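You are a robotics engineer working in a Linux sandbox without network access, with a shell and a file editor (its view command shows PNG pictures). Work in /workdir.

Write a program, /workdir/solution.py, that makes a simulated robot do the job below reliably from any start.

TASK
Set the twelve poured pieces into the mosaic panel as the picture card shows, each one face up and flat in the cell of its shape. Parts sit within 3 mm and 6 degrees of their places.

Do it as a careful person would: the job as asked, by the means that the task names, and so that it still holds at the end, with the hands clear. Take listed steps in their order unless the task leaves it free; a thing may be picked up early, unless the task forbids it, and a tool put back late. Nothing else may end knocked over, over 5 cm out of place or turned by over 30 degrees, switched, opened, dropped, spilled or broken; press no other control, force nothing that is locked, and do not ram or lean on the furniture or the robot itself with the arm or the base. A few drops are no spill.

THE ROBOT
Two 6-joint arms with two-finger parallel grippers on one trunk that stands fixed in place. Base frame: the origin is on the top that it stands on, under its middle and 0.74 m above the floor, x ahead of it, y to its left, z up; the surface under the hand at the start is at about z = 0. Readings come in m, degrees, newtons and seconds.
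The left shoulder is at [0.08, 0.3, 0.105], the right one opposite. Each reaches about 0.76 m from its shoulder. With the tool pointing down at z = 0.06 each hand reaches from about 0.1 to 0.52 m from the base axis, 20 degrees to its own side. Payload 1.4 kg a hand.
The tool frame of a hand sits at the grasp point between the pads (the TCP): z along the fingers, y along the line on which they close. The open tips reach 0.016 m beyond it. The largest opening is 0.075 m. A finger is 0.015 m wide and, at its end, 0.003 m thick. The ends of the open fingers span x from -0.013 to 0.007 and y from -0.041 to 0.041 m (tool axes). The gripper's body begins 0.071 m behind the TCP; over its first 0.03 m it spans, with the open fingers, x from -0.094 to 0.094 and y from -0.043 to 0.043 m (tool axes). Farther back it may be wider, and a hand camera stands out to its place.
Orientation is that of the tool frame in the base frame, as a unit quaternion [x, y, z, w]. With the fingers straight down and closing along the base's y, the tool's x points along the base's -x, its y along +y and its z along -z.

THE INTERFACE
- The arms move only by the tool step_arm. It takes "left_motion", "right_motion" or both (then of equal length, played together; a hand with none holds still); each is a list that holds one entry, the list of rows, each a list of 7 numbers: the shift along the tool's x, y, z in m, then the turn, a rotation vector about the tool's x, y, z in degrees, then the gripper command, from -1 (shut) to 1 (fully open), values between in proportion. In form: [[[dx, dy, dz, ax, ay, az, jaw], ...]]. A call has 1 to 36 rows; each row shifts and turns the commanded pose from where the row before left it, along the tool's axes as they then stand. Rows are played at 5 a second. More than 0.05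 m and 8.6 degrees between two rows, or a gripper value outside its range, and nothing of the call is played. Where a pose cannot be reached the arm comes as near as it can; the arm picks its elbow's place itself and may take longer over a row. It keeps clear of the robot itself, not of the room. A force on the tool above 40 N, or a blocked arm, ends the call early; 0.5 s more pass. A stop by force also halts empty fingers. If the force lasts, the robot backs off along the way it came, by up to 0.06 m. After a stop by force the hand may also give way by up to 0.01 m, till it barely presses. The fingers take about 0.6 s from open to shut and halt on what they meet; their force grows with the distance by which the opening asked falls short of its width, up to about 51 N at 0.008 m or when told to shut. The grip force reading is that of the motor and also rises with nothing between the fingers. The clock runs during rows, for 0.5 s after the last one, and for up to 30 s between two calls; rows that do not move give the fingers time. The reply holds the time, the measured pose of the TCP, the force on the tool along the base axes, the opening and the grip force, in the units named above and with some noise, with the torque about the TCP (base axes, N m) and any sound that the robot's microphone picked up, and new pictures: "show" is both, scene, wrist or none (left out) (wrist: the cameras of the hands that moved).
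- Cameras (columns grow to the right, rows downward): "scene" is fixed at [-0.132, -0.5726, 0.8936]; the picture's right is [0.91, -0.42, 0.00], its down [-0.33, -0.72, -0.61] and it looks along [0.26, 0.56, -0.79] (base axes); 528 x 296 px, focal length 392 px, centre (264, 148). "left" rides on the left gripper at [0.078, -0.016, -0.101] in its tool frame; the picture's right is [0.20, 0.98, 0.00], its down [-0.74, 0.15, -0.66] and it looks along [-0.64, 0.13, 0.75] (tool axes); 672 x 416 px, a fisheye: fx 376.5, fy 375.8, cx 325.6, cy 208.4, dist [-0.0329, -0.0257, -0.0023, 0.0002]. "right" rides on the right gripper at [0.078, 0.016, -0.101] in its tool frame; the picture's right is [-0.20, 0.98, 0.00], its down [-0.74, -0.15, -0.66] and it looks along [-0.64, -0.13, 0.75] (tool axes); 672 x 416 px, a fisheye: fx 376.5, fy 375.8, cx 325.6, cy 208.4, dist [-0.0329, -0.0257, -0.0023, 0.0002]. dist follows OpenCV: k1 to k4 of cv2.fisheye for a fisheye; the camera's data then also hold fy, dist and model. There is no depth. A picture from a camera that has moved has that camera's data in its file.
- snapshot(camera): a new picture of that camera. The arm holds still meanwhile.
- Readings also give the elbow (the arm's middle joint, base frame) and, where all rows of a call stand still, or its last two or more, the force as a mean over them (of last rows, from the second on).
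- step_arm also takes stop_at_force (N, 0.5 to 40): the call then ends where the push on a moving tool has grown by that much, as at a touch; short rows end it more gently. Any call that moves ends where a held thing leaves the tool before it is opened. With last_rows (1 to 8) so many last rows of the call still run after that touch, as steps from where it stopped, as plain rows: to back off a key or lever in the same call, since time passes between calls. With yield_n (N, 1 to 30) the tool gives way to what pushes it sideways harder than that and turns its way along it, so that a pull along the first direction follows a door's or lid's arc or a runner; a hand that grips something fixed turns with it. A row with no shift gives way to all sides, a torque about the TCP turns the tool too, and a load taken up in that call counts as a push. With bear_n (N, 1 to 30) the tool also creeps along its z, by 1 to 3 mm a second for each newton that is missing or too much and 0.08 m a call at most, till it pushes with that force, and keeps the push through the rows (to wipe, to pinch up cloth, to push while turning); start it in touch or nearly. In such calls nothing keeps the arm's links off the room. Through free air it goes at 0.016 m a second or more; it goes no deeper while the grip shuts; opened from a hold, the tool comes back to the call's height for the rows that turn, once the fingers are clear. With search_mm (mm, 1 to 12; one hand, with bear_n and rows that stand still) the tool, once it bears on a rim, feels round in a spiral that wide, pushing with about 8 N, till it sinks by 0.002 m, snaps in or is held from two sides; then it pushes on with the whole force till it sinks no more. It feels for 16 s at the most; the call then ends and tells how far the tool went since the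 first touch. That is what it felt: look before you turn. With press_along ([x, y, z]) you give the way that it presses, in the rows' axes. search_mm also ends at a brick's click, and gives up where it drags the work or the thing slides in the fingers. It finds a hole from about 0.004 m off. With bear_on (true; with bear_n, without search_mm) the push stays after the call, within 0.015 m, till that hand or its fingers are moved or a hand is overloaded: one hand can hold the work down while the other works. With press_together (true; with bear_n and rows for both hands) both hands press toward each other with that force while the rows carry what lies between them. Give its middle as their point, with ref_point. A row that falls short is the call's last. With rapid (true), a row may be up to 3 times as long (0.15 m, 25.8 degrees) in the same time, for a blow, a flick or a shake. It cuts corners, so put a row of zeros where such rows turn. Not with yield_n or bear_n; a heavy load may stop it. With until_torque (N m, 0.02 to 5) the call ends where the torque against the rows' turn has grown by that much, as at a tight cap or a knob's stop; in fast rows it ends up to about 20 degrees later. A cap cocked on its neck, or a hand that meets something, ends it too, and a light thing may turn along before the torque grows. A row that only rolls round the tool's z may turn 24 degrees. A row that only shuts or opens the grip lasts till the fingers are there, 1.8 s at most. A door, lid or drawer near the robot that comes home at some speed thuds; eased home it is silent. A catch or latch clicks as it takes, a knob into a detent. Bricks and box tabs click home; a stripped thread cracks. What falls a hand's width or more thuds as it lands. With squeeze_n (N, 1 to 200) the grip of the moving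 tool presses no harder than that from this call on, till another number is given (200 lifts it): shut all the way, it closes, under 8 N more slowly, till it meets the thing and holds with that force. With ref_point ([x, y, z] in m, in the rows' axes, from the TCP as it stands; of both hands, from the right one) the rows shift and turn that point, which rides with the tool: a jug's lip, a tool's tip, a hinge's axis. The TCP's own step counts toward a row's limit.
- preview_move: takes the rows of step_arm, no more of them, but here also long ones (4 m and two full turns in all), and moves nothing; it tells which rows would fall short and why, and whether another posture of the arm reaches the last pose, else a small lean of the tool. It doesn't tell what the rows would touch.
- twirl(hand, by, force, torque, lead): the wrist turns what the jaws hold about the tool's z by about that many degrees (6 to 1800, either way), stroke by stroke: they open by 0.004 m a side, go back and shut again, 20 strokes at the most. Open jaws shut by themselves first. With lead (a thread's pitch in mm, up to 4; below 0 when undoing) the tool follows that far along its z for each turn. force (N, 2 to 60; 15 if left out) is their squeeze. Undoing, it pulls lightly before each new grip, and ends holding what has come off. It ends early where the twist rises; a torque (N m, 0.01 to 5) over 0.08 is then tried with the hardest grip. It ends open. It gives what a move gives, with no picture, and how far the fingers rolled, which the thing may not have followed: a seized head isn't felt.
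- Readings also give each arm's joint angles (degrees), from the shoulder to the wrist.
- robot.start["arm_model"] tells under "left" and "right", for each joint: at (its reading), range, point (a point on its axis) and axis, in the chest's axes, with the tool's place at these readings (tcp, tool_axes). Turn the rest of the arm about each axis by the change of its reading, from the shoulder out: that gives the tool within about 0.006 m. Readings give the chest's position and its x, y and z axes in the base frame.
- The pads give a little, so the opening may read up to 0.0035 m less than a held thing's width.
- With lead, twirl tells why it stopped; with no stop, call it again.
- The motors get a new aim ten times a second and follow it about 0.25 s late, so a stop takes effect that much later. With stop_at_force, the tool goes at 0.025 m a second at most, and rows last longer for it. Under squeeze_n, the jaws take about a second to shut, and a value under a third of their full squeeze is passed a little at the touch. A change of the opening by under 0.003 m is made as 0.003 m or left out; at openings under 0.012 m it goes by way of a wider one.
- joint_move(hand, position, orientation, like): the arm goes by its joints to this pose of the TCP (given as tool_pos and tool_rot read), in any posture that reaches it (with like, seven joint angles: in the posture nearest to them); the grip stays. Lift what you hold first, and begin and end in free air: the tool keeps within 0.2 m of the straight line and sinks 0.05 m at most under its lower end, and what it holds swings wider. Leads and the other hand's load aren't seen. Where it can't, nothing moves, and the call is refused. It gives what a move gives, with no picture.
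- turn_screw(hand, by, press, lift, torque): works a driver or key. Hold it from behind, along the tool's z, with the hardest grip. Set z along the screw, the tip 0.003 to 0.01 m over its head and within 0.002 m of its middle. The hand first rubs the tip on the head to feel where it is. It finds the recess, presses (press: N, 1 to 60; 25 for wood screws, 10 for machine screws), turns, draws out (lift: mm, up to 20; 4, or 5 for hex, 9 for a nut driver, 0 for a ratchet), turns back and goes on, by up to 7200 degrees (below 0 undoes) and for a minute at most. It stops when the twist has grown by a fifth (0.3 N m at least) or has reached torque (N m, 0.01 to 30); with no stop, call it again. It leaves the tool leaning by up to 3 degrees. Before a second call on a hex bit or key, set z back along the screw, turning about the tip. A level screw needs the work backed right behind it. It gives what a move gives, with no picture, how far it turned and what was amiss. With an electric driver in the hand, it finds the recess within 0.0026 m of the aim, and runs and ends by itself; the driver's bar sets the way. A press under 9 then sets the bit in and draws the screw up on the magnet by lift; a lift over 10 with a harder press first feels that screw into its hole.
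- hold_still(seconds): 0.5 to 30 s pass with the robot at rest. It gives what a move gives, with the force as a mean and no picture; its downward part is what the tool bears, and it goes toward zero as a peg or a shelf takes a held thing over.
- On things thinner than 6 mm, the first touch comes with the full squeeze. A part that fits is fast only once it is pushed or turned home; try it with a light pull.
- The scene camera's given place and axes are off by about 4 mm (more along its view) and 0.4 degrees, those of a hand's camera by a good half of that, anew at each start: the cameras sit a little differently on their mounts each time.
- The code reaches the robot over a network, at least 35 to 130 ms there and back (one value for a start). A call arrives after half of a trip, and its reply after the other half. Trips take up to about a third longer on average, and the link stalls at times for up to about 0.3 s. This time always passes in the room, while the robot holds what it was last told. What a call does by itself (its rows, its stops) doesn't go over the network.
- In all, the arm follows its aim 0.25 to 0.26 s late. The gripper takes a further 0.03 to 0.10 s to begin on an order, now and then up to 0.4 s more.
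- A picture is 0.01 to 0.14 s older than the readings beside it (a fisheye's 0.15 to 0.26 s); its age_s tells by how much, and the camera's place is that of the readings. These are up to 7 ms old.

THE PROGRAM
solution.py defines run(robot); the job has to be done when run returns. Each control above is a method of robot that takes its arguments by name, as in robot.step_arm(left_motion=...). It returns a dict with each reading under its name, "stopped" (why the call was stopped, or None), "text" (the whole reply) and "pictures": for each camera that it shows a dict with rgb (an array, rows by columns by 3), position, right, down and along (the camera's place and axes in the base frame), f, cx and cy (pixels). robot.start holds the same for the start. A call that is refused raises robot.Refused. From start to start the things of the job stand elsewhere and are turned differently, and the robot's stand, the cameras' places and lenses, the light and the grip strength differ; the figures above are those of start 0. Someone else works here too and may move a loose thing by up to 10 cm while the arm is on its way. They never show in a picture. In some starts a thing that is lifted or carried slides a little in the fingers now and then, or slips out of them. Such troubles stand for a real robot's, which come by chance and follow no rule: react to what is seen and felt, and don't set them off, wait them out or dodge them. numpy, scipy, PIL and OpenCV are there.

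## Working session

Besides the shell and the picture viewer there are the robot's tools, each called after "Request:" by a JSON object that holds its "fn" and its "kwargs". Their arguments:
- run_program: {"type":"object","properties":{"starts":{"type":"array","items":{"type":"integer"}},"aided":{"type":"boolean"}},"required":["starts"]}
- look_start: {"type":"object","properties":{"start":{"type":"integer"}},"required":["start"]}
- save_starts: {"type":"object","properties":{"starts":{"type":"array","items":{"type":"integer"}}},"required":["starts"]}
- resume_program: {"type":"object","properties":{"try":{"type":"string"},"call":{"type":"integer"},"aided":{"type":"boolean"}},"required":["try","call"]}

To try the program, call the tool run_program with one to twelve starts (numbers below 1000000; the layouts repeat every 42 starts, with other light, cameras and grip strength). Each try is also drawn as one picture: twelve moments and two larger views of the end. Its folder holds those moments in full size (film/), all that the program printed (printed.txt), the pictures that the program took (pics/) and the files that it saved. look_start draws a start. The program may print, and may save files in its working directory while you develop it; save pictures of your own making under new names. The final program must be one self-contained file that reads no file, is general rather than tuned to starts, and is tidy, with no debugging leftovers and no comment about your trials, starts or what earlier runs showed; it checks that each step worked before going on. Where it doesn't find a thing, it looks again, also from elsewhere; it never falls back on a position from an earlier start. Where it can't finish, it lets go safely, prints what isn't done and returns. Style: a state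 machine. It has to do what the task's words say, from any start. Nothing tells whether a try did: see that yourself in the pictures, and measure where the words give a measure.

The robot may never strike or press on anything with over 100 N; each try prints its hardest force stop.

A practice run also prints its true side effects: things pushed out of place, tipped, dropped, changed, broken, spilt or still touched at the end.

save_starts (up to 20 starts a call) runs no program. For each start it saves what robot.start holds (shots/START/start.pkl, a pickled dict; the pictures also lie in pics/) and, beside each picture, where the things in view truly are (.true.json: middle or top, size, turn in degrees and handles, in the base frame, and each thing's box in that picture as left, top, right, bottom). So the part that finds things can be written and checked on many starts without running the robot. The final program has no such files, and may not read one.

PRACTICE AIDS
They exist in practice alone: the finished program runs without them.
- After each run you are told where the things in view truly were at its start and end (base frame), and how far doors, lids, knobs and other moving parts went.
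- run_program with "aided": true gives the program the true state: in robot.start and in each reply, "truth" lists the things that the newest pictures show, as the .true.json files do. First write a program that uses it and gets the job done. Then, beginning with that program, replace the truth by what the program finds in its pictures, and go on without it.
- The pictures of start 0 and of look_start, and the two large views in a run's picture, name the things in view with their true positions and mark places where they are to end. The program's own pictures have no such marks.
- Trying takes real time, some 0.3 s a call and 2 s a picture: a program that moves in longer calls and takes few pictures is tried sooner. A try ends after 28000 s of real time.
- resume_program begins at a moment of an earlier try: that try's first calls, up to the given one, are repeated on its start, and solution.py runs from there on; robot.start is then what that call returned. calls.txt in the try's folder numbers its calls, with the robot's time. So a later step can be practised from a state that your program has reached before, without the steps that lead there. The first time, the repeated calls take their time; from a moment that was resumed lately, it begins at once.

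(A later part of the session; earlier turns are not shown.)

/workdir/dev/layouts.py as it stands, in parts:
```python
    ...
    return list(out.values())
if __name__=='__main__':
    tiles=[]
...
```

```bash
cd /workdir; cat > dev/kin.py <<'E'
import numpy as np
from scipy.spatial.transform import Rotation

def rot(v): return Rotation.from_rotvec(v).as_matrix()
def rotvec(R): return Rotation.from_matrix(R).as_rotvec()
def rz(a):
    c, s = np.cos(a), np.sin(a); return np.array([[c, -s, 0], [s, c, 0], [0, 0, 1.]])
def ry(a):
    c, s = np.cos(a), np.sin(a); return np.array([[c, 0, s], [0, 1., 0], [-s, 0, c]])
def rx(a):
    c, s = np.cos(a), np.sin(a); return np.array([[1., 0, 0], [0, c, -s], [0, s, c]])
def pose(R=np.eye(3), p=(0, 0, 0)):
    T = np.eye(4); T[:3, :3] = R; T[:3, 3] = p; return T
def inv(T): return pose(T[:3, :3].T, -T[:3, :3].T @ T[:3, 3])
DOWN = np.diag([-1., 1., -1.])
def tool_pose(p, yaw, lean=0.):
    """yaw 0: camera on the -x side. lean>0: fingers point forward (away from the camera side)."""
    return pose(rz(yaw) @ ry(-lean) @ DOWN, p)
LO = np.radians([-148, -88, 2, -88, 2, -118]); HI = np.radians([173, 118, 175, 88, 178, 118])
L1 = 0.264; L2 = np.hypot(.245, .06); A2 = np.arctan2(.06, .245); L3 = .074; TIP = np.array([.044, 0, .1663])
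def side(h): return 1. if h == 'left' else -1.
def fk(h, q):
    s = side(h)
    R = rz(-s * q[0]); p = np.array([.06, .3 * s, .105]) + R @ [.02, 0, 0]
    R = R @ ry(q[1]); p = p + R @ [0, 0, L1]
    R = R @ ry(q[2] - np.pi / 2); p = p + R @ [.245, 0, .06]
    R = R @ ry(q[3] - np.pi / 2); p = p + R @ [0, 0, -L3]
    R = R @ rx(s * (q[4] - np.pi / 2)) @ rz(s * q[5]) @ DOWN
    return pose(R, p + R @ TIP)
def ik(h, T):
    s = side(h); R = T[:3, :3]
    w = T[:3, 3] - R @ TIP - [.06, .3 * s, .105]
    az = np.arctan2(w[1], w[0]); M = rz(-az) @ R @ DOWN
    z = M[:, 2]
    pitch = np.arctan2(z[0], z[2]); roll = -np.arcsin(np.clip(z[1], -1, 1))
    N = (ry(pitch) @ rx(roll)).T @ M
    spin = np.arctan2(N[1, 0], N[0, 0])
    u = np.hypot(w[0], w[1]) - .02 + L3 * np.sin(pitch); v = w[2] + L3 * np.cos(pitch)
    d = np.hypot(u, v); c = (d * d - L1 * L1 - L2 * L2) / (2 * L1 * L2)
    if abs(c) > 1: return None
    bend = np.arccos(c)
    q2 = np.arctan2(u, v) - np.arctan2(L2 * np.sin(bend), L1 + L2 * c)
    q3 = bend + A2
    return np.array([-s * az, q2, q3, pitch + np.pi - q2 - q3, np.pi / 2 + s * roll, s * spin])
def margin(q): return -1 if q is None else min((q - LO).min(), (HI - q).min())
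E
cat > dev/rec.py <<'E'
import pickle, time
class Rec:
    def __init__(s, robot):
        s.r = robot; s.log = [('start', {}, robot.start)]; s.start = robot.start; s.Refused = robot.Refused
    def __getattr__(s, name):
        f = getattr(s.r, name)
        def g(**kw):
            t = time.time(); o = f(**kw); o['_dt'] = time.time() - t; s.log.append((name, kw, o)); return o
        return g
    def save(s): pickle.dump(s.log, open('log.pkl', 'wb'))
E
cat > dev/e1.py <<'E'
def read(o, h): return pose(Rotation.from_quat(o[h + '_tool_rot']).as_matrix(), o[h + '_tool_pos'])
def rows_to(A, B, jaw, step=.03, turn=7., still=1):
    rv = rotvec(A[:3, :3].T @ B[:3, :3]); d = B[:3, 3] - A[:3, 3]
    n = int(max(1, np.ceil(np.linalg.norm(d) / step), np.ceil(np.degrees(np.linalg.norm(rv)) / turn)))
    rows = []
    for i in range(n):
        R = A[:3, :3] @ rot(rv * i / n)
        rows.append([*map(float, R.T @ d / n), *map(float, np.degrees(rv / n)), jaw])
    return rows + [[0, 0, 0, 0, 0, 0, jaw]] * still
def run(robot):
    import os
    print(os.getcwd(), os.listdir('.'), os.path.exists('/workdir/dev'), os.cpu_count())
    r = Rec(robot); np.set_printoptions(precision=4, suppress=True)
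    try:
        h = 'left'; o = r.start
        cmd = read(o, h)
        def rep(o, T):
            M = read(o, h); print('t', o['time_s'], 'err mm', 1000 * (M[:3, 3] - T[:3, 3]), 'deg', np.degrees(rotvec(M[:3, :3] @ T[:3, :3].T)), o['stopped'], o[h + '_joint angles'], o[h + '_ft_force'], 'dt %.2f' % o['_dt'])
        for i in range(3):
            o = r.step_arm(left_motion=[[[0, 0, 0, 0, 0, 0, 1]]]); rep(o, cmd)
        print(o['text']); print(o.keys())
        T = tool_pose([.3, .2, .13], -.5)
        o = r.joint_move(hand=h, position=T[:3, 3].tolist(), orientation=Rotation.from_matrix(T[:3, :3]).as_quat().tolist()); rep(o, T); cmd = T
        print(o['text'])
        for p, yaw, lean in [((.27, .1, .14), -40, 0), ((.25, .1, .12), -40, -15), ((.26, .07, .09), -40, -25), ((.29, .04, .07), -40, 0), ((.25, .04, .09), 0, -10), ((.29, .09, .09), -90, -10), ((.33, .08, .09), -130, 0),
                             ((.22, .0, .06), -40, -10), ((.35, .0, .06), -40, 0), ((.35, .08, .06), -40, 0), ((.23, .08, .06), -40, -15), ((.29, .2, .08), 0, -10), ((.32, .196, .04), 0, 0), ((.26, .306, .06), 0, -15)]:
            T = tool_pose(p, np.radians(yaw), np.radians(lean)); q = ik(h, T)
            print(p, yaw, lean, None if q is None else np.degrees(q).round(1))
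            if margin(q) < 0: continue
            o = r.step_arm(left_motion=[rows_to(cmd, T, 1., still=2)], show='wrist'); cmd = T; rep(o, T)
        o = r.snapshot(camera='left'); print(o['text'], o.keys(), o['_dt'])
        o = r.step_arm(left_motion=[[[0, 0, 0, 0, 0, 0, -1]] * 3], show='wrist'); rep(o, T)
        o = r.step_arm(left_motion=[[[0, 0, 0, 0, 0, 0, 0]] * 3], show='wrist'); rep(o, T)
        o = r.preview_move(left_motion=[[[0, 0, -.5, 0, 0, 0, 0]]]); print(o)
    finally:
        r.save()
E
cat dev/kin.py dev/rec.py dev/e1.py > solution.py
cd dev; python3 -c "
from kin import *
import pickle
s=pickle.load(open('/workdir/shots/16/start.pkl','rb'))
for h in ['left','right']:
    q=np.radians(np.delete(s[h+'_joint angles'],2));T=fk(h,q);print(T[:3,3],s[h+'_tool_pos'],Rotation.from_matrix(T[:3,:3]).as_quat(),s[h+'_tool_rot'],np.degrees(ik(h,T)-q))
    q=np.array([.3,.5,1.2,.8,1.1,-.9]);print(ik(h,fk(h,q))-q)
"
```

```text
[0.20856364 0.51754611 0.11226974] [0.2084, 0.5176, 0.1119] [-7.61540746e-06  9.99988958e-01  4.20937091e-03 -2.08943044e-03] [0.0, 1.0, 0.004, -0.003] [-1.90833281e-14 -7.95138670e-16  0.00000000e+00 -1.27222187e-14
  0.00000000e+00 -2.54444375e-14]
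[-5.55111512e-17 -1.11022302e-16  2.22044605e-16 -2.22044605e-16
  0.00000000e+00 -2.22044605e-16]
[ 0.39791767 -0.29646291  0.11933544] [0.398, -0.2967, 0.1194] [ 4.34059438e-05  9.99859118e-01  2.50181926e-03 -1.65976817e-02] [0.001, 1.0, 0.002, -0.017] [ 5.76475536e-15 -9.54166404e-15  1.27222187e-14  0.00000000e+00
  0.00000000e+00  5.61566686e-15]
[-5.55111512e-17 -1.11022302e-16  2.22044605e-16 -2.22044605e-16
  0.00000000e+00 -2.22044605e-16]
```

Request:
{"fn": "run_program", "kwargs": {"starts": [0], "aided": true}}

```text
start 0: the program ran to its end; ended at 33 s after 20 calls; force stops 0; side effects: none; picture: runs/004_start0/film.png
truly, at the start (base frame, m): mosaic panel middle [0.289, 0.038, 0.011], turned -175.0 degrees; poured mosaic piece middle [0.081, -0.079, 0.008], turned 34.0 degrees; poured mosaic piece middle [0.161, 0.439, 0.008], turned 46.0 degrees; poured mosaic piece middle [0.25, -0.247, 0.008], turned -15.0 degrees; poured mosaic piece middle [0.32, 0.196, 0.008], turned 156.0 degrees; poured mosaic piece middle [0.301, -0.345, 0.008], turned 134.0 degrees; poured mosaic piece middle [0.056, 0.153, 0.008], turned 133.0 degrees; poured mosaic piece middle [0.393, 0.407, 0.008], turned -129.0 degrees; poured mosaic piece middle [0.195, 0.213, 0.008], turned 170.0 degrees; poured mosaic piece middle [0.423, -0.294, 0.008], turned 97.0 degrees; poured mosaic piece middle [0.131, -0.215, 0.008], turned -58.0 degrees; poured mosaic piece middle [0.28, 0.306, 0.008], turned 102.0 degrees; poured mosaic piece middle [0.22, -0.16, 0.008], turned 10.0 degrees; paint bottle middle [0.54, 0.41, 0.093], turned -100.0 degrees; grooved mold wall middle [0.28, -0.42, 0.02], turned -180.0 degrees; grooved mold wall middle [0.28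, -0.495, 0.02], turned -180.0 degrees
truly, at the end (base frame, m): mosaic panel middle [0.289, 0.038, 0.011], turned -175.0 degrees; poured mosaic piece middle [0.081, -0.079, 0.008], turned 34.0 degrees; poured mosaic piece middle [0.161, 0.439, 0.008], turned 46.0 degrees; poured mosaic piece middle [0.25, -0.247, 0.008], turned -15.0 degrees; poured mosaic piece middle [0.32, 0.196, 0.008], turned 156.0 degrees; poured mosaic piece middle [0.301, -0.345, 0.008], turned 134.0 degrees; poured mosaic piece middle [0.056, 0.153, 0.008], turned 133.0 degrees; poured mosaic piece middle [0.195, 0.213, 0.008], turned 170.0 degrees; poured mosaic piece middle [0.423, -0.294, 0.008], turned 97.0 degrees; poured mosaic piece middle [0.131, -0.215, 0.008], turned -58.0 degrees; poured mosaic piece middle [0.28, 0.306, 0.008], turned 102.0 degrees; poured mosaic piece middle [0.22, -0.16, 0.008], turned 10.0 degrees; grooved mold wall middle [0.28, -0.42, 0.02], turned -180.0 degrees; grooved mold wall middle [0.28, -0.495, 0.02], turned -180.0 degrees; paint bottle middle [0.54, 0.41, 0.093], turned -100.0 degrees; paint bottle middle [0.57, 0.49, 0.093], turned -80.0 degrees
43 m and 0.0 degrees; no clear posture reaches the last pose from here)', 'truth': [{'name': 'mosaic panel', 'centre': [0.289, 0.038, 0.011], 'size': [0.224, 0.174, 0.021], 'yaw': -175.0, 'tilt': 0, 'foot_top_z': [0.0, 0.021]}, {'name': 'poured mosaic piece', 'centre': [0.081, -0.079, 0.008], 'size': [0.046, 0.048, 0.016], 'yaw': 34.0, 'tilt': 0, 'foot_top_z': [0.0, 0.016]}, {'name': 'poured mosaic piece', 'centre': [0.161, 0.439, 0.008], 'size': [0.056, 0.056, 0.016], 'yaw': 46.0, 'tilt': 0, 'foot_top_z': [0.0, 0.016]}, {'name': 'poured mosaic piece', 'centre': [0.25, -0.247, 0.008], 'size': [0.06,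 0.04, 0.016], 'yaw': -15.0, 'tilt': 0, 'foot_top_z': [0.0, 0.016]}, {'name': 'poured mosaic piece', 'centre': [0.32, 0.196, 0.008], 'size': [0.053, 0.056, 0.016], 'yaw': 156.0, 'tilt': 0, 'foot_top_z': [0.0, 0.016]}, {'name': 'poured mosaic piece', 'centre': [0.301, -0.345, 0.008], 'size': [0.051, 0.058, 0.016], 'yaw': 134.0, 'tilt': 0, 'foot_top_z': [0.0, 0.016]}, {'name': 'poured mosaic piece', 'centre': [0.056, 0.153, 0.008], 'size': [0.052, 0.055, 0.016], 'yaw': 133.0, 'tilt': 0, 'foot_top_z': [0.0, 0.016]}, {'name': 'poured mosaic piece', 'centre': [0.393, 0.407, 0.008], 'size': [0.059, 0.052, 0.016], 'yaw': -129.0, 'tilt': 0, 'foot_top_z': [0.0, 0.016]}, {'name': 'poured mosaic piece', 'centre': [0.195, 0.213, 0.008], 'size': [0.049, 0.056, 0.016], 'yaw': 170.0, 'tilt': 0, 'foot_top_z': [0.0, 0.016]}, {'name': 'poured mosaic piece', 'centre': [0.423, -0.294, 0.008], 'size': [0.038, 0.045, 0.016], 'yaw': 97.0, 'tilt': 0, 'foot_top_z': [0.0, 0.016]}, {'name': 'poured mosaic piece', 'centre': [0.131, -0.215, 0.008], 'size': [0.054, 0.048, 0.016], 'yaw': -58.0, 'tilt': 0, 'foot_top_z': [0.0, 0.016]}, {'name': 'poured mosaic piece', 'centre': [0.28, 0.306, 0.008], 'size': [0.057, 0.055, 0.016], 'yaw': 102.0, 'tilt': 0, 'foot_top_z': [0.0, 0.016]}, {'name': 'poured mosaic piece', 'centre': [0.22, -0.16, 0.008], 'size': [0.057, 0.041, 0.016], 'yaw': 10.0, 'tilt': 0, 'foot_top_z': [0.0, 0.016]}, {'name': 'grooved mold wall', 'centre': [0.28, -0.42, 0.02], 'size': [0.28, 0.022, 0.04], 'yaw': -180.0, 'tilt': 0, 'foot_top_z': [0.0, 0.04]}, {'name': 'grooved mold wall', 'centre': [0.28, -0.495, 0.02], 'size': [0.28, 0.022, 0.04], 'yaw': -180.0, 'tilt': 0, 'foot_top_z': [0.0, 0.04]}, {'name': 'paint bottle', 'centre': [0.54, 0.41, 0.093], 'size': [0.054, 0.054, 0.186], 'yaw':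 -100.0, 'tilt': 0, 'foot_top_z': [0.0, 0.186]}], 'pictures': {}, '_dt': 0.38287973403930664}
```

```bash
cd /workdir; ls -R runs | head -80; cut -c1-400 runs/004_start0/printed.txt; cat runs/004_start0/calls.txt | cut -c1-200
```

```text
runs:
004_start0

runs/004_start0:
calls.txt
film
film.png
log.pkl
pics
printed.txt
solution.py

runs/004_start0/film:
00_0s.png
01_5s.png
02_5s.png
03_13s.png
04_13s.png
05_19s.png
06_19s.png
07_24s.png
08_24s.png
09_30s.png
10_30s.png
11_33s.png

runs/004_start0/pics:
000_left.json
000_left.png
000_right.json
000_right.png
000_scene.json
000_scene.png
005_left.json
005_left.png
007_left.json
007_left.png
008_left.json
008_left.png
009_left.json
009_left.png
011_left.json
011_left.png
012_left.json
012_left.png
014_left.json
014_left.png
015_left.json
015_left.png
016_left.json
016_left.png
018_left.json
018_left.png
019_left.json
019_left.png
020_left.json
020_left.png
022_left.json
022_left.png
023_left.json
023_left.png
024_left.json
024_left.png
/workdir/runs/004_start0 ['.link', 'solution.py', 'printed.txt', 'pics'] True 2
t 0.8 err mm [ 0.1 -0.2  0. ] deg [0. 0. 0.] None [0.5, 25.5, 0.0, 76.3, 79.1, 89.6, 0.4] [-0.2, -0.5, -0.1] dt 0.75
t 1.6 err mm [ 0.1 -0.2  0. ] deg [0. 0. 0.] None [0.5, 25.5, 0.0, 76.3, 79.1, 89.6, 0.4] [0.3, 0.5, -0.5] dt 0.82
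t 2.4 err mm [ 0.1 -0.2  0. ] deg [0. 0. 0.] None [0.5, 25.5, 0.0, 76.3, 79.1, 89.6, 0.4] [0.6, 0.1, 0.5] dt 0.90
time_s: 2.4
left_tool_pos: [0.3982, 0.2959, 0.1124]
left_tool_rot: [0.001, 1.0, -0.004, -0.008]
left_ft_force: [0.6, 0.1, 0.5]
left_mean force: [-0.03, 0.07, 0.59]
left_torque: [-0.02, -0.02, 0.01]
left_opening: 0.075
left_grip_force: 0.2
left_joint angles: [0.5, 25.5, 0.0, 76.3, 79.1, 89.6, 0.4]
left_elbow: [0.1939, 0.299, 0.3428]
right_tool_pos: [0.3985, -0.2958, 0.1192]
right_tool_rot: [-0.001, 1.0, 0.004, -0.016]
right_ft_force: [-0.1, 0.4, 0.0]
right_mean force: [-0.15, -0.13, 0.13]
right_torque: [-0.03, -0.01, -0.01]
right_opening: 0.075
right_grip_force: 0.1
right_joint angles: [0.4, 26.7, 0.0, 73.2, 81.9, 89.5, 0.3]
right_elbow: [0.198, -0.2991, 0.3411]
left joints allow a turn about the tool's z of: [120.0, -120.0]
chest position: [0.0001, -0.0002, 0.1051]
chest axes: [[1.0, 0.0, 0.0], [0.0, 1.0, 0.0], [0.0, 0.0, 1.0]]
dict_keys(['stopped', 'text', 'time_s', 'left_tool_pos', 'left_tool_rot', 'left_ft_force', 'left_mean force', 'left_torque', 'left_opening', 'left_grip_force', 'left_joint angles', 'left_elbow', 'right_tool_pos', 'right_tool_rot', 'right_ft_force', 'right_mean force', 'right_torque', 'right_opening', 'right_grip_force', 'right_joint angles', 'right_elbow', "left joints allow a turn about the tool'
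t 3.4 err mm [ 0.3 -2.  -0.7] deg [-0.3332  0.0851  0.1584] None [23.6, 7.0, 0.0, 96.2, 76.8, 89.7, -4.9] [2.6, 0.2, 0.6] dt 1.33
time_s: 3.4
left_tool_pos: [0.3003, 0.198, 0.1293]
left_tool_rot: [0.246, 0.969, -0.003, 0.0]
left_ft_force: [2.6, 0.2, 0.6]
left_torque: [-0.03, -0.04, 0.01]
left_opening: 0.075
left_grip_force: 0.1
left_joint angles: [23.6, 7.0, 0.0, 96.2, 76.8, 89.7, -4.9]
left_elbow: [0.1081, 0.279, 0.3669]
right_tool_pos: [0.3986, -0.296, 0.1193]
right_tool_rot: [-0.001, 1.0, 0.004, -0.016]
right_ft_force: [1.7, 0.1, 0.5]
right_torque: [0.03, -0.02, -0.02]
right_opening: 0.075
right_grip_force: 0.1
right_joint angles: [0.4, 26.6, 0.0, 73.2, 81.9, 89.5, 0.3]
right_elbow: [0.198, -0.2991, 0.3411]
chest position: [0.0001, -0.0002, 0.1051]
chest axes: [[1.0, 0.0, 0.0], [0.0, 1.0, 0.0], [0.0, 0.0, 1.0]]
(0.27, 0.1, 0.14) -40 0 [43.1 13.7 85.8 80.5 90.   3.1]
t 5.2 err mm [ 1.8 -0.3 -0.3] deg [-0.4014 -0.0978 -0.2403] None [42.9, 13.7, 0.0, 85.8, 80.2, 89.8, 2.7] [-0.9, 0.8, 0.5] dt 3.78
(0.25, 0.1, 0.12) -40 -15 [44.9 24.1 80.8 90.  88.7  4.8]
(0.26, 0.07, 0.09) -40 -25 [46.6 41.  66.1 97.7 87.2  6. ]
(0.29, 0.04, 0.07) -40 0 [47.5 27.1 83.4 69.5 90.   7.5]
t 7.0 err mm [-2.   2.3 -1.4] deg [ 0.0491  0.4699 -0.2403] None [47.4, 26.8, 0.0, 84.3, 69.3, 89.7, 7.2] [-1.4, 1.7, -0.6] dt 3.32
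(0.25, 0.04, 0.09) 0 -10 [44.8 24.1 85.7 77.3 83.  44.3]
t 9.2 err mm [ 3.  -1.8 -2.2] deg [ 0.1984 -0.13   -0.3625] None [44.8, 25.0, 0.0, 84.9, 77.3, 83.2, 44.0] [1.4, -2.1, 0.2] dt 3.34
(0.29, 0.09, 0.09) -90 -10 [ 50.8  23.1  87.2  77.5  96.3 -38.8]
t 12.8 err mm [ 0.9 -0.7 -1.1] deg [0.1395 0.691  0.467 ] None [50.6, 23.9, 0.0, 86.3, 78.1, 95.9, -38.7] [0.8, 0.4, 0.1] dt 6.23
(0.33, 0.08, 0.09) -130 0 [ 46.4  17.5  92.2  70.2  90.  -83.6]
t 15.1 err mm [ 0.5 -1.  -0.5] deg [ 0.7197  0.0828 -0.0977] None [46.7, 18.3, 0.0, 91.5, 70.7, 90.5, -83.4] [0.8, -0.8, -0.8] dt 6.12
(0.22, 0.0, 0.06) -40 -10 [58.1 34.6 76.7 78.2 86.9 17.9]
t 18.7 err mm [0.3 0.6 2. ] deg [-0.1341 -0.4239 -0.0499] None [58.2, 34.2, 0.0, 76.8, 78.2, 87.2, 17.9] [1.2, 0.9, -0.7] dt 7.28
(0.35, 0.0, 0.06) -40 0 [45.4 45.7 55.5 78.7 90.   5.4]
t 20.7 err mm [-0.3 -2.   0.3] deg [-0.5091 -0.0586  0.1219] None [45.5, 45.6, 0.0, 55.7, 78.3, 89.8, 5.7] [-1.7, 0.4, -0.7] dt 4.55
(0.35, 0.08, 0.06) -40 0 [37.5 31.4 79.2 69.4 90.  -2.5]
t 22.3 err mm [ 0.8 -1.3 -1.7] deg [0.1568 0.4307 0.1219] None [37.5, 32.2, 0.0, 78.4, 69.8, 89.9, -2.3] [1.1, -1.7, 0.5] dt 3.83
(0.23, 0.08, 0.06) -40 -15 [49.4 26.1 91.7 77.  87.6  9.1]
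t 24.1 err mm [ 3.3  2.3 -2.7] deg [ 0.1349  0.0031 -0.2461] None [48.9, 26.5, 0.0, 91.8, 76.7, 87.8, 8.4] [0.0, 0.0, -0.4] dt 4.16
(0.29, 0.2, 0.08) 0 -10 [ 18.3  14.  101.7  73.8  86.9  18. ]
t 26.3 err mm [ 1.   0.4 -0.4] deg [ 0.0842  0.0983 -0.3525] None [18.3, 14.3, 0.0, 101.4, 73.9, 87.0, 17.7] [0.7, 0.7, 1.0] dt 4.88
(0.32, 0.196, 0.04) 0 0 [ 18.9  13.7 108.8  57.5  90.   18.9]
t 27.7 err mm [ 0.5 -0.1  2.1] deg [-0.2292  0.3438  0.1146] None [18.6, 13.9, 0.0, 108.1, 58.2, 89.6, 18.8] [0.0, -0.2, 1.0] dt 3.39
(0.26, 0.306, 0.06) 0 -15 [ -1.2  10.2 113.   71.8  90.3  -1.2]
t 29.7 err mm [ 2.8 -2.1 -2. ] deg [-0.3408 -0.2952  0.0449] None [-1.0, 10.7, 0.0, 112.8, 71.2, 89.9, -1.1] [1.4, 0.0, 0.4] dt 4.19
taken dict_keys(['stopped', 'text', 'taken', 'truth', 'pictures', '_dt']) 2.479930877685547
t 31.6 err mm [ 1.6 -1.2 -1.7] deg [-0.3556 -0.0681 -0.0687] None [-1.1, 10.6, 0.0, 112.9, 71.4, 90.0, -1.1] [0.3, -0.6, 0.5] dt 4.03
t 33.0 err mm [ 1.4 -1.2 -1.7] deg [-0.3556 -0.0681 -0.0687] None [-1.1, 10.6, 0.0, 113.0, 71.4, 90.0, -1.1] [0.0, -0.2, 0.9] dt 3.59
{'stopped': None, 'text': 'left hand would fall short: row 1 (row 1: joint 4 at its end (1 is at the shoulder); short by 0.43 m and 0.0 degrees; no clear posture reaches the last pose from here)', 'left hand would fall short': 'row 1 (row 1: joint 4 at its end (1 is at the shoulder); short by 0.43 m and 0.0 degrees; no clear posture reaches the last pose from here)', 'truth': [{'name': 'mosaic pan
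1 0.8 s step_arm
2 1.6 s step_arm
3 2.4 s step_arm
4 3.4 s joint_move
5 5.2 s step_arm
6 7.0 s step_arm
7 9.2 s step_arm
8 12.8 s step_arm
9 15.1 s step_arm
10 18.7 s step_arm
11 20.7 s step_arm
12 22.3 s step_arm
13 24.1 s step_arm
14 26.3 s step_arm
15 27.7 s step_arm
16 29.7 s step_arm
17 29.8 s snapshot
18 31.6 s step_arm
19 33.0 s step_arm
20 33.1 s preview_move
```

View /workdir/runs/004_start0/film.png

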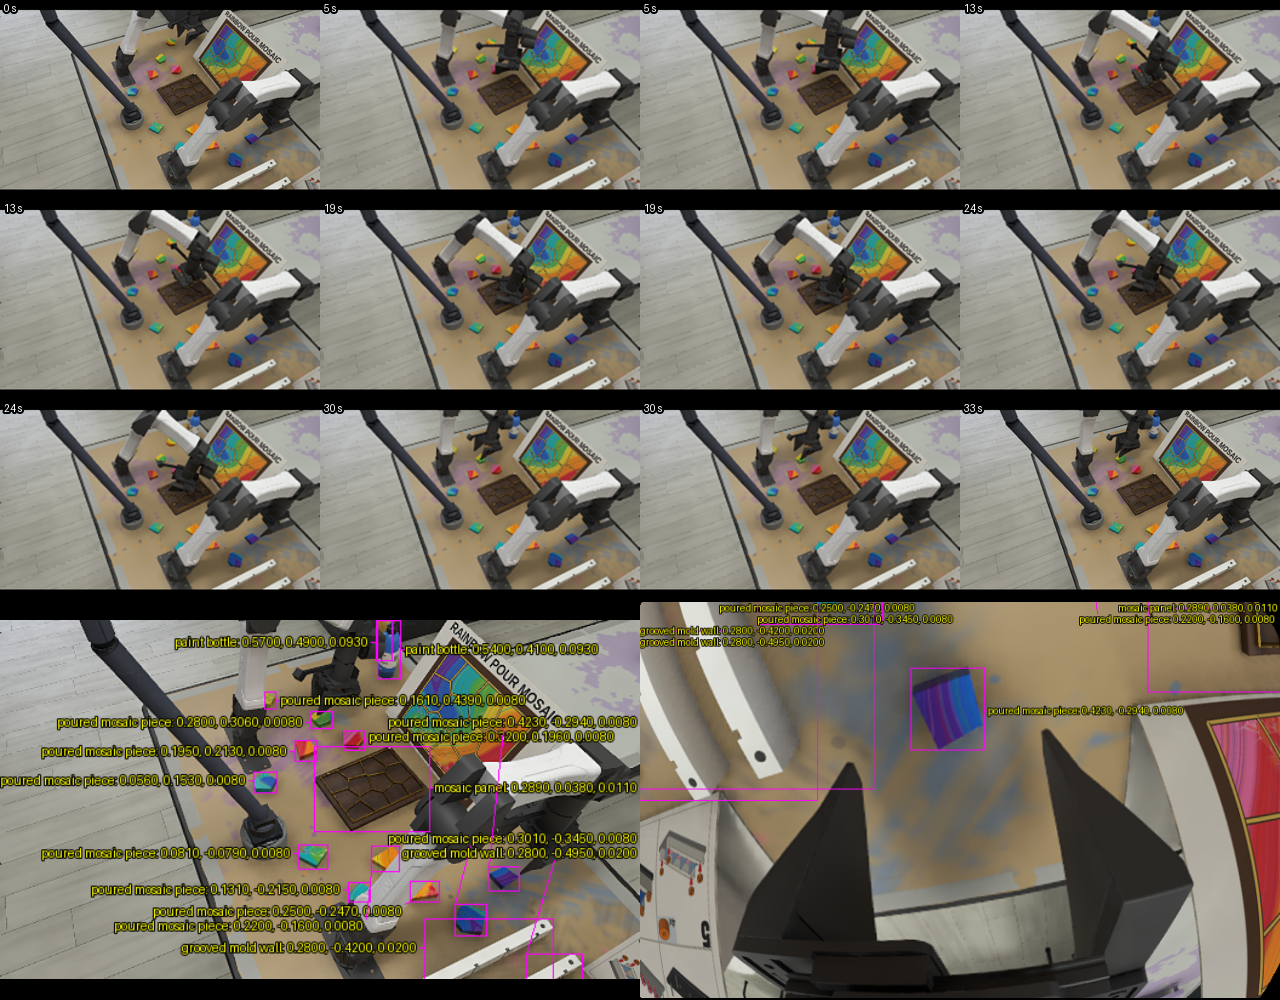

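```bash
cd /workdir; cat > dev/sheet.py <<'E'
import sys,cv2,numpy as np,glob,os
def sheet(ims,out,cols=3,scale=1.,labels=None):
    ims=[cv2.resize(i,None,fx=scale,fy=scale,interpolation=cv2.INTER_AREA if scale<1 else cv2.INTER_CUBIC) if scale!=1 else i.copy() for i in ims]
    H=max(i.shape[0] for i in ims);W=max(i.shape[1] for i in ims)
    rows=(len(ims)+cols-1)//cols
    S=np.zeros((rows*H,cols*W,3),np.uint8)
    for k,i in enumerate(ims):
        if labels: cv2.putText(i,str(labels[k]),(3,14),0,.5,(0,0,0),3);cv2.putText(i,str(labels[k]),(3,14),0,.5,(255,255,255),1)
        S[k//cols*H:k//cols*H+i.shape[0],k%cols*W:k%cols*W+i.shape[1]]=i
    cv2.imwrite(out,S)
if __name__=='__main__':
    out,cols,sc=sys.argv[1],int(sys.argv[2]),float(sys.argv[3]);fs=sys.argv[4:]
    sheet([cv2.imread(f) for f in fs],out,cols,sc,[os.path.basename(f) for f in fs])
E
python3 dev/sheet.py /tmp/a.png 3 0.8 $(ls runs/004_start0/pics/*left.png | tail -n +2)
```

```text
(no output)
```

View /tmp/a.png

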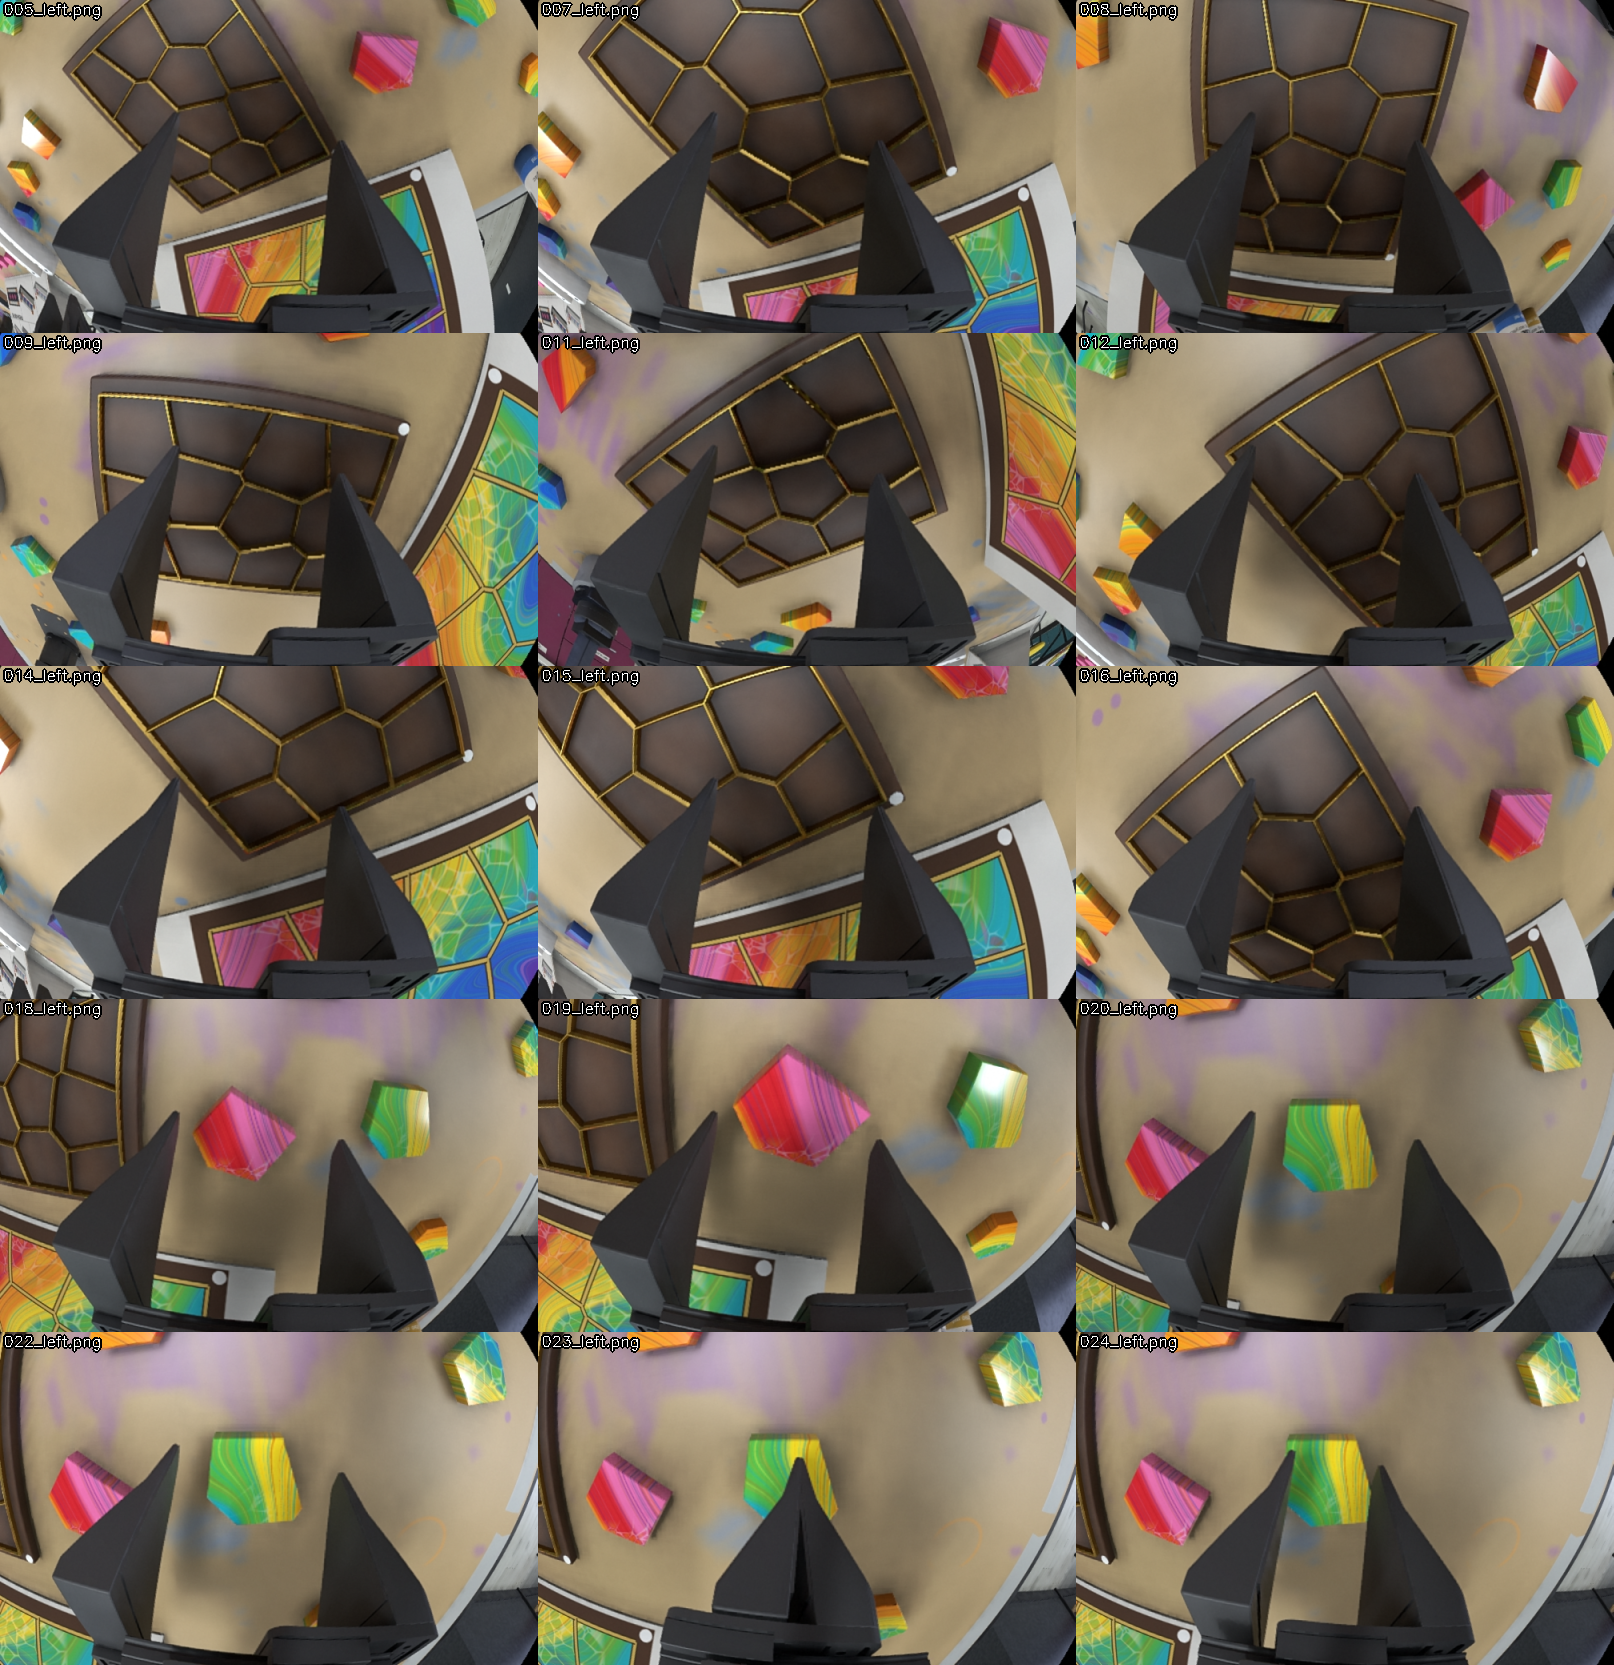

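```bash
cd /workdir; python3 dev/sheet.py /tmp/a.png 1 2.2 runs/004_start0/pics/012_left.png runs/004_start0/pics/015_left.png
```

```text
(no output)
```

View /tmp/a.png

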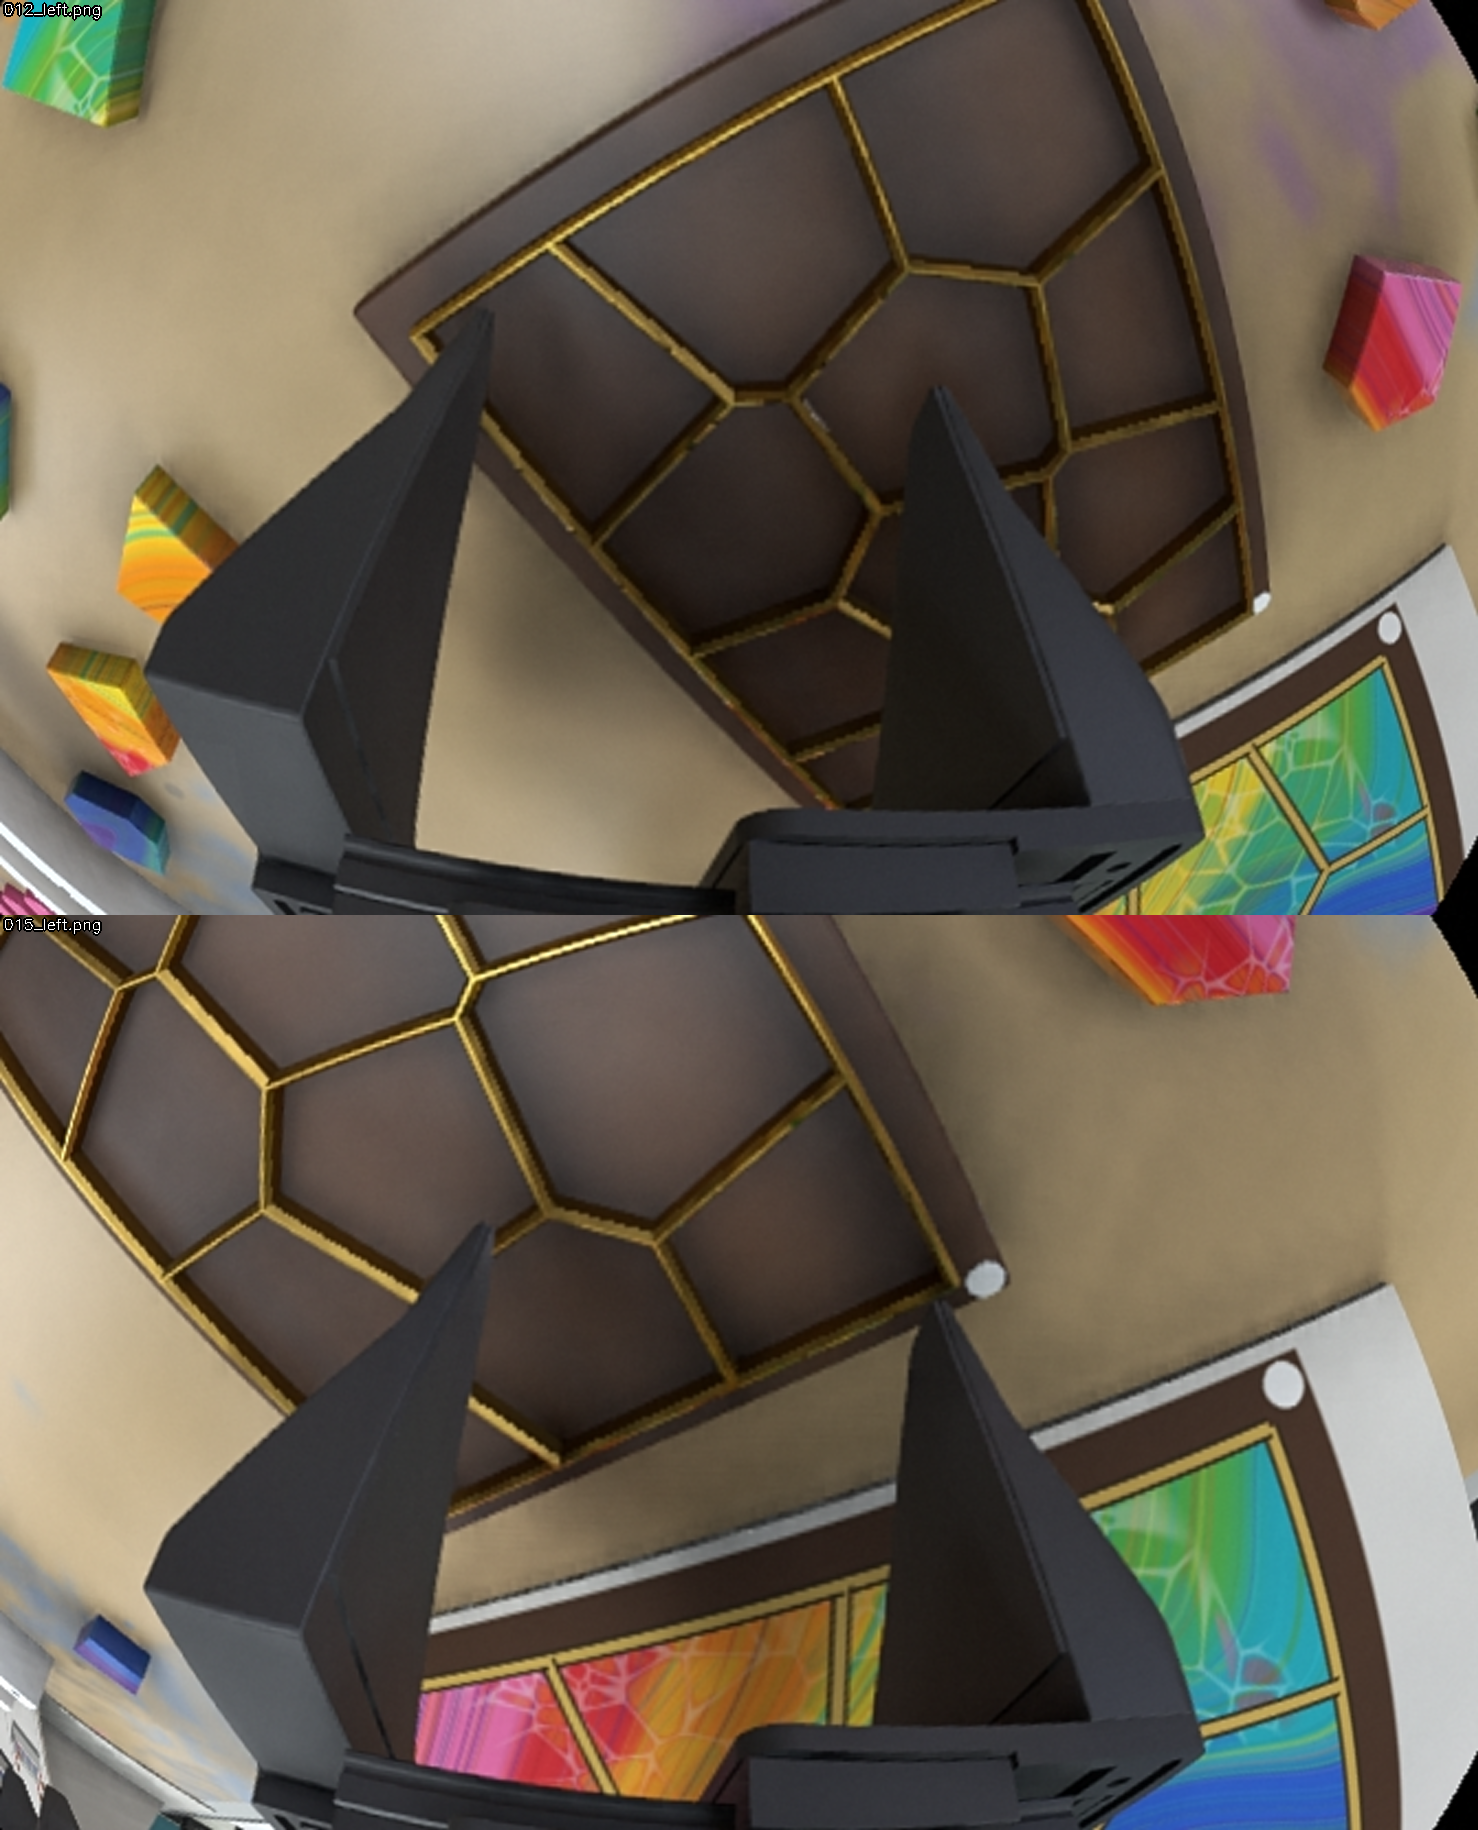

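Request:
{"fn": "look_start", "kwargs": {"start": 37}}

```text
time_s: 0.0
left_tool_pos: [0.3981, 0.2964, 0.1121]
left_tool_rot: [-0.001, 1.0, -0.003, -0.008]
left_ft_force: [0.4, 0.0, -0.1]
left_torque: [0.04, -0.01, 0.0]
left_opening: 0.0751
left_grip_force: 0.1
left_joint angles: [0.4, 25.5, 0.0, 76.3, 79.1, 89.7, 0.5]
left_elbow: [0.1941, 0.299, 0.3431]
right_tool_pos: [0.3989, -0.2967, 0.1189]
right_tool_rot: [0.001, 1.0, 0.003, -0.015]
right_ft_force: [0.1, 0.6, 1.1]
right_torque: [0.0, -0.03, -0.02]
right_opening: 0.0751
right_grip_force: 0.1
right_joint angles: [0.4, 26.6, 0.0, 73.4, 81.7, 89.7, 0.5]
right_elbow: [0.198, -0.299, 0.3409]
chest position: [0.0001, -0.0, 0.1052]
chest axes: [[1.0, 0.0, 0.0], [0.0, 1.0, 0.0], [0.0, 0.0, 1.0]]
pictures: runs/005_start37/pics/000_scene.png, runs/005_start37/pics/000_right.png, runs/005_start37/pics/000_left.png
```

```bash
cd /workdir; python3 dev/sheet.py /tmp/a.png 2 1.4 runs/005_start37/pics/000_scene.png shots/37/pics/000_left.png shots/29/pics/000_left.png shots/30/pics/000_left.png shots/39/pics/000_right.png shots/16/pics/000_left.png; python3 -c "
import json
for i in [37,29,30,39,16]:
  print(i,json.load(open(f'shots/{i}/pics/000_scene.json')))"
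```

```text
37 {'position': [0.0195, 0.4841, 1.1181], 'right': [-0.4595, -0.8882, 0.0], 'down': [-0.8538, 0.4417, -0.2755], 'along': [0.2447, -0.1266, -0.9613], 'f': 302.2, 'cx': 264.0, 'cy': 148.0, 'age_s': 0.013}
29 {'position': [-0.6134, -0.625, 0.8601], 'right': [0.6807, -0.7326, 0.0], 'down': [-0.3808, -0.3539, -0.8542], 'along': [0.6258, 0.5815, -0.5199], 'f': 406.6, 'cx': 264.0, 'cy': 148.0, 'age_s': 0.094}
30 {'position': [-0.6394, -0.9688, 1.3063], 'right': [0.769, -0.6393, 0.0], 'down': [-0.4243, -0.5104, -0.7479], 'along': [0.4781, 0.5751, -0.6638], 'f': 406.6, 'cx': 264.0, 'cy': 148.0, 'age_s': 0.11}
39 {'position': [0.0295, 0.3586, 0.9178], 'right': [-0.7938, -0.6081, 0.0], 'down': [-0.5036, 0.6574, -0.5606], 'along': [0.3409, -0.445, -0.8281], 'f': 273.4, 'cx': 264.0, 'cy': 148.0, 'age_s': 0.059}
16 {'position': [0.0486, -0.4176, 0.9604], 'right': [0.9471, -0.321, 0.0], 'down': [-0.2598, -0.7665, -0.5874], 'along': [0.1885, 0.5563, -0.8093], 'f': 406.6, 'cx': 264.0, 'cy': 148.0, 'age_s': 0.125}
```

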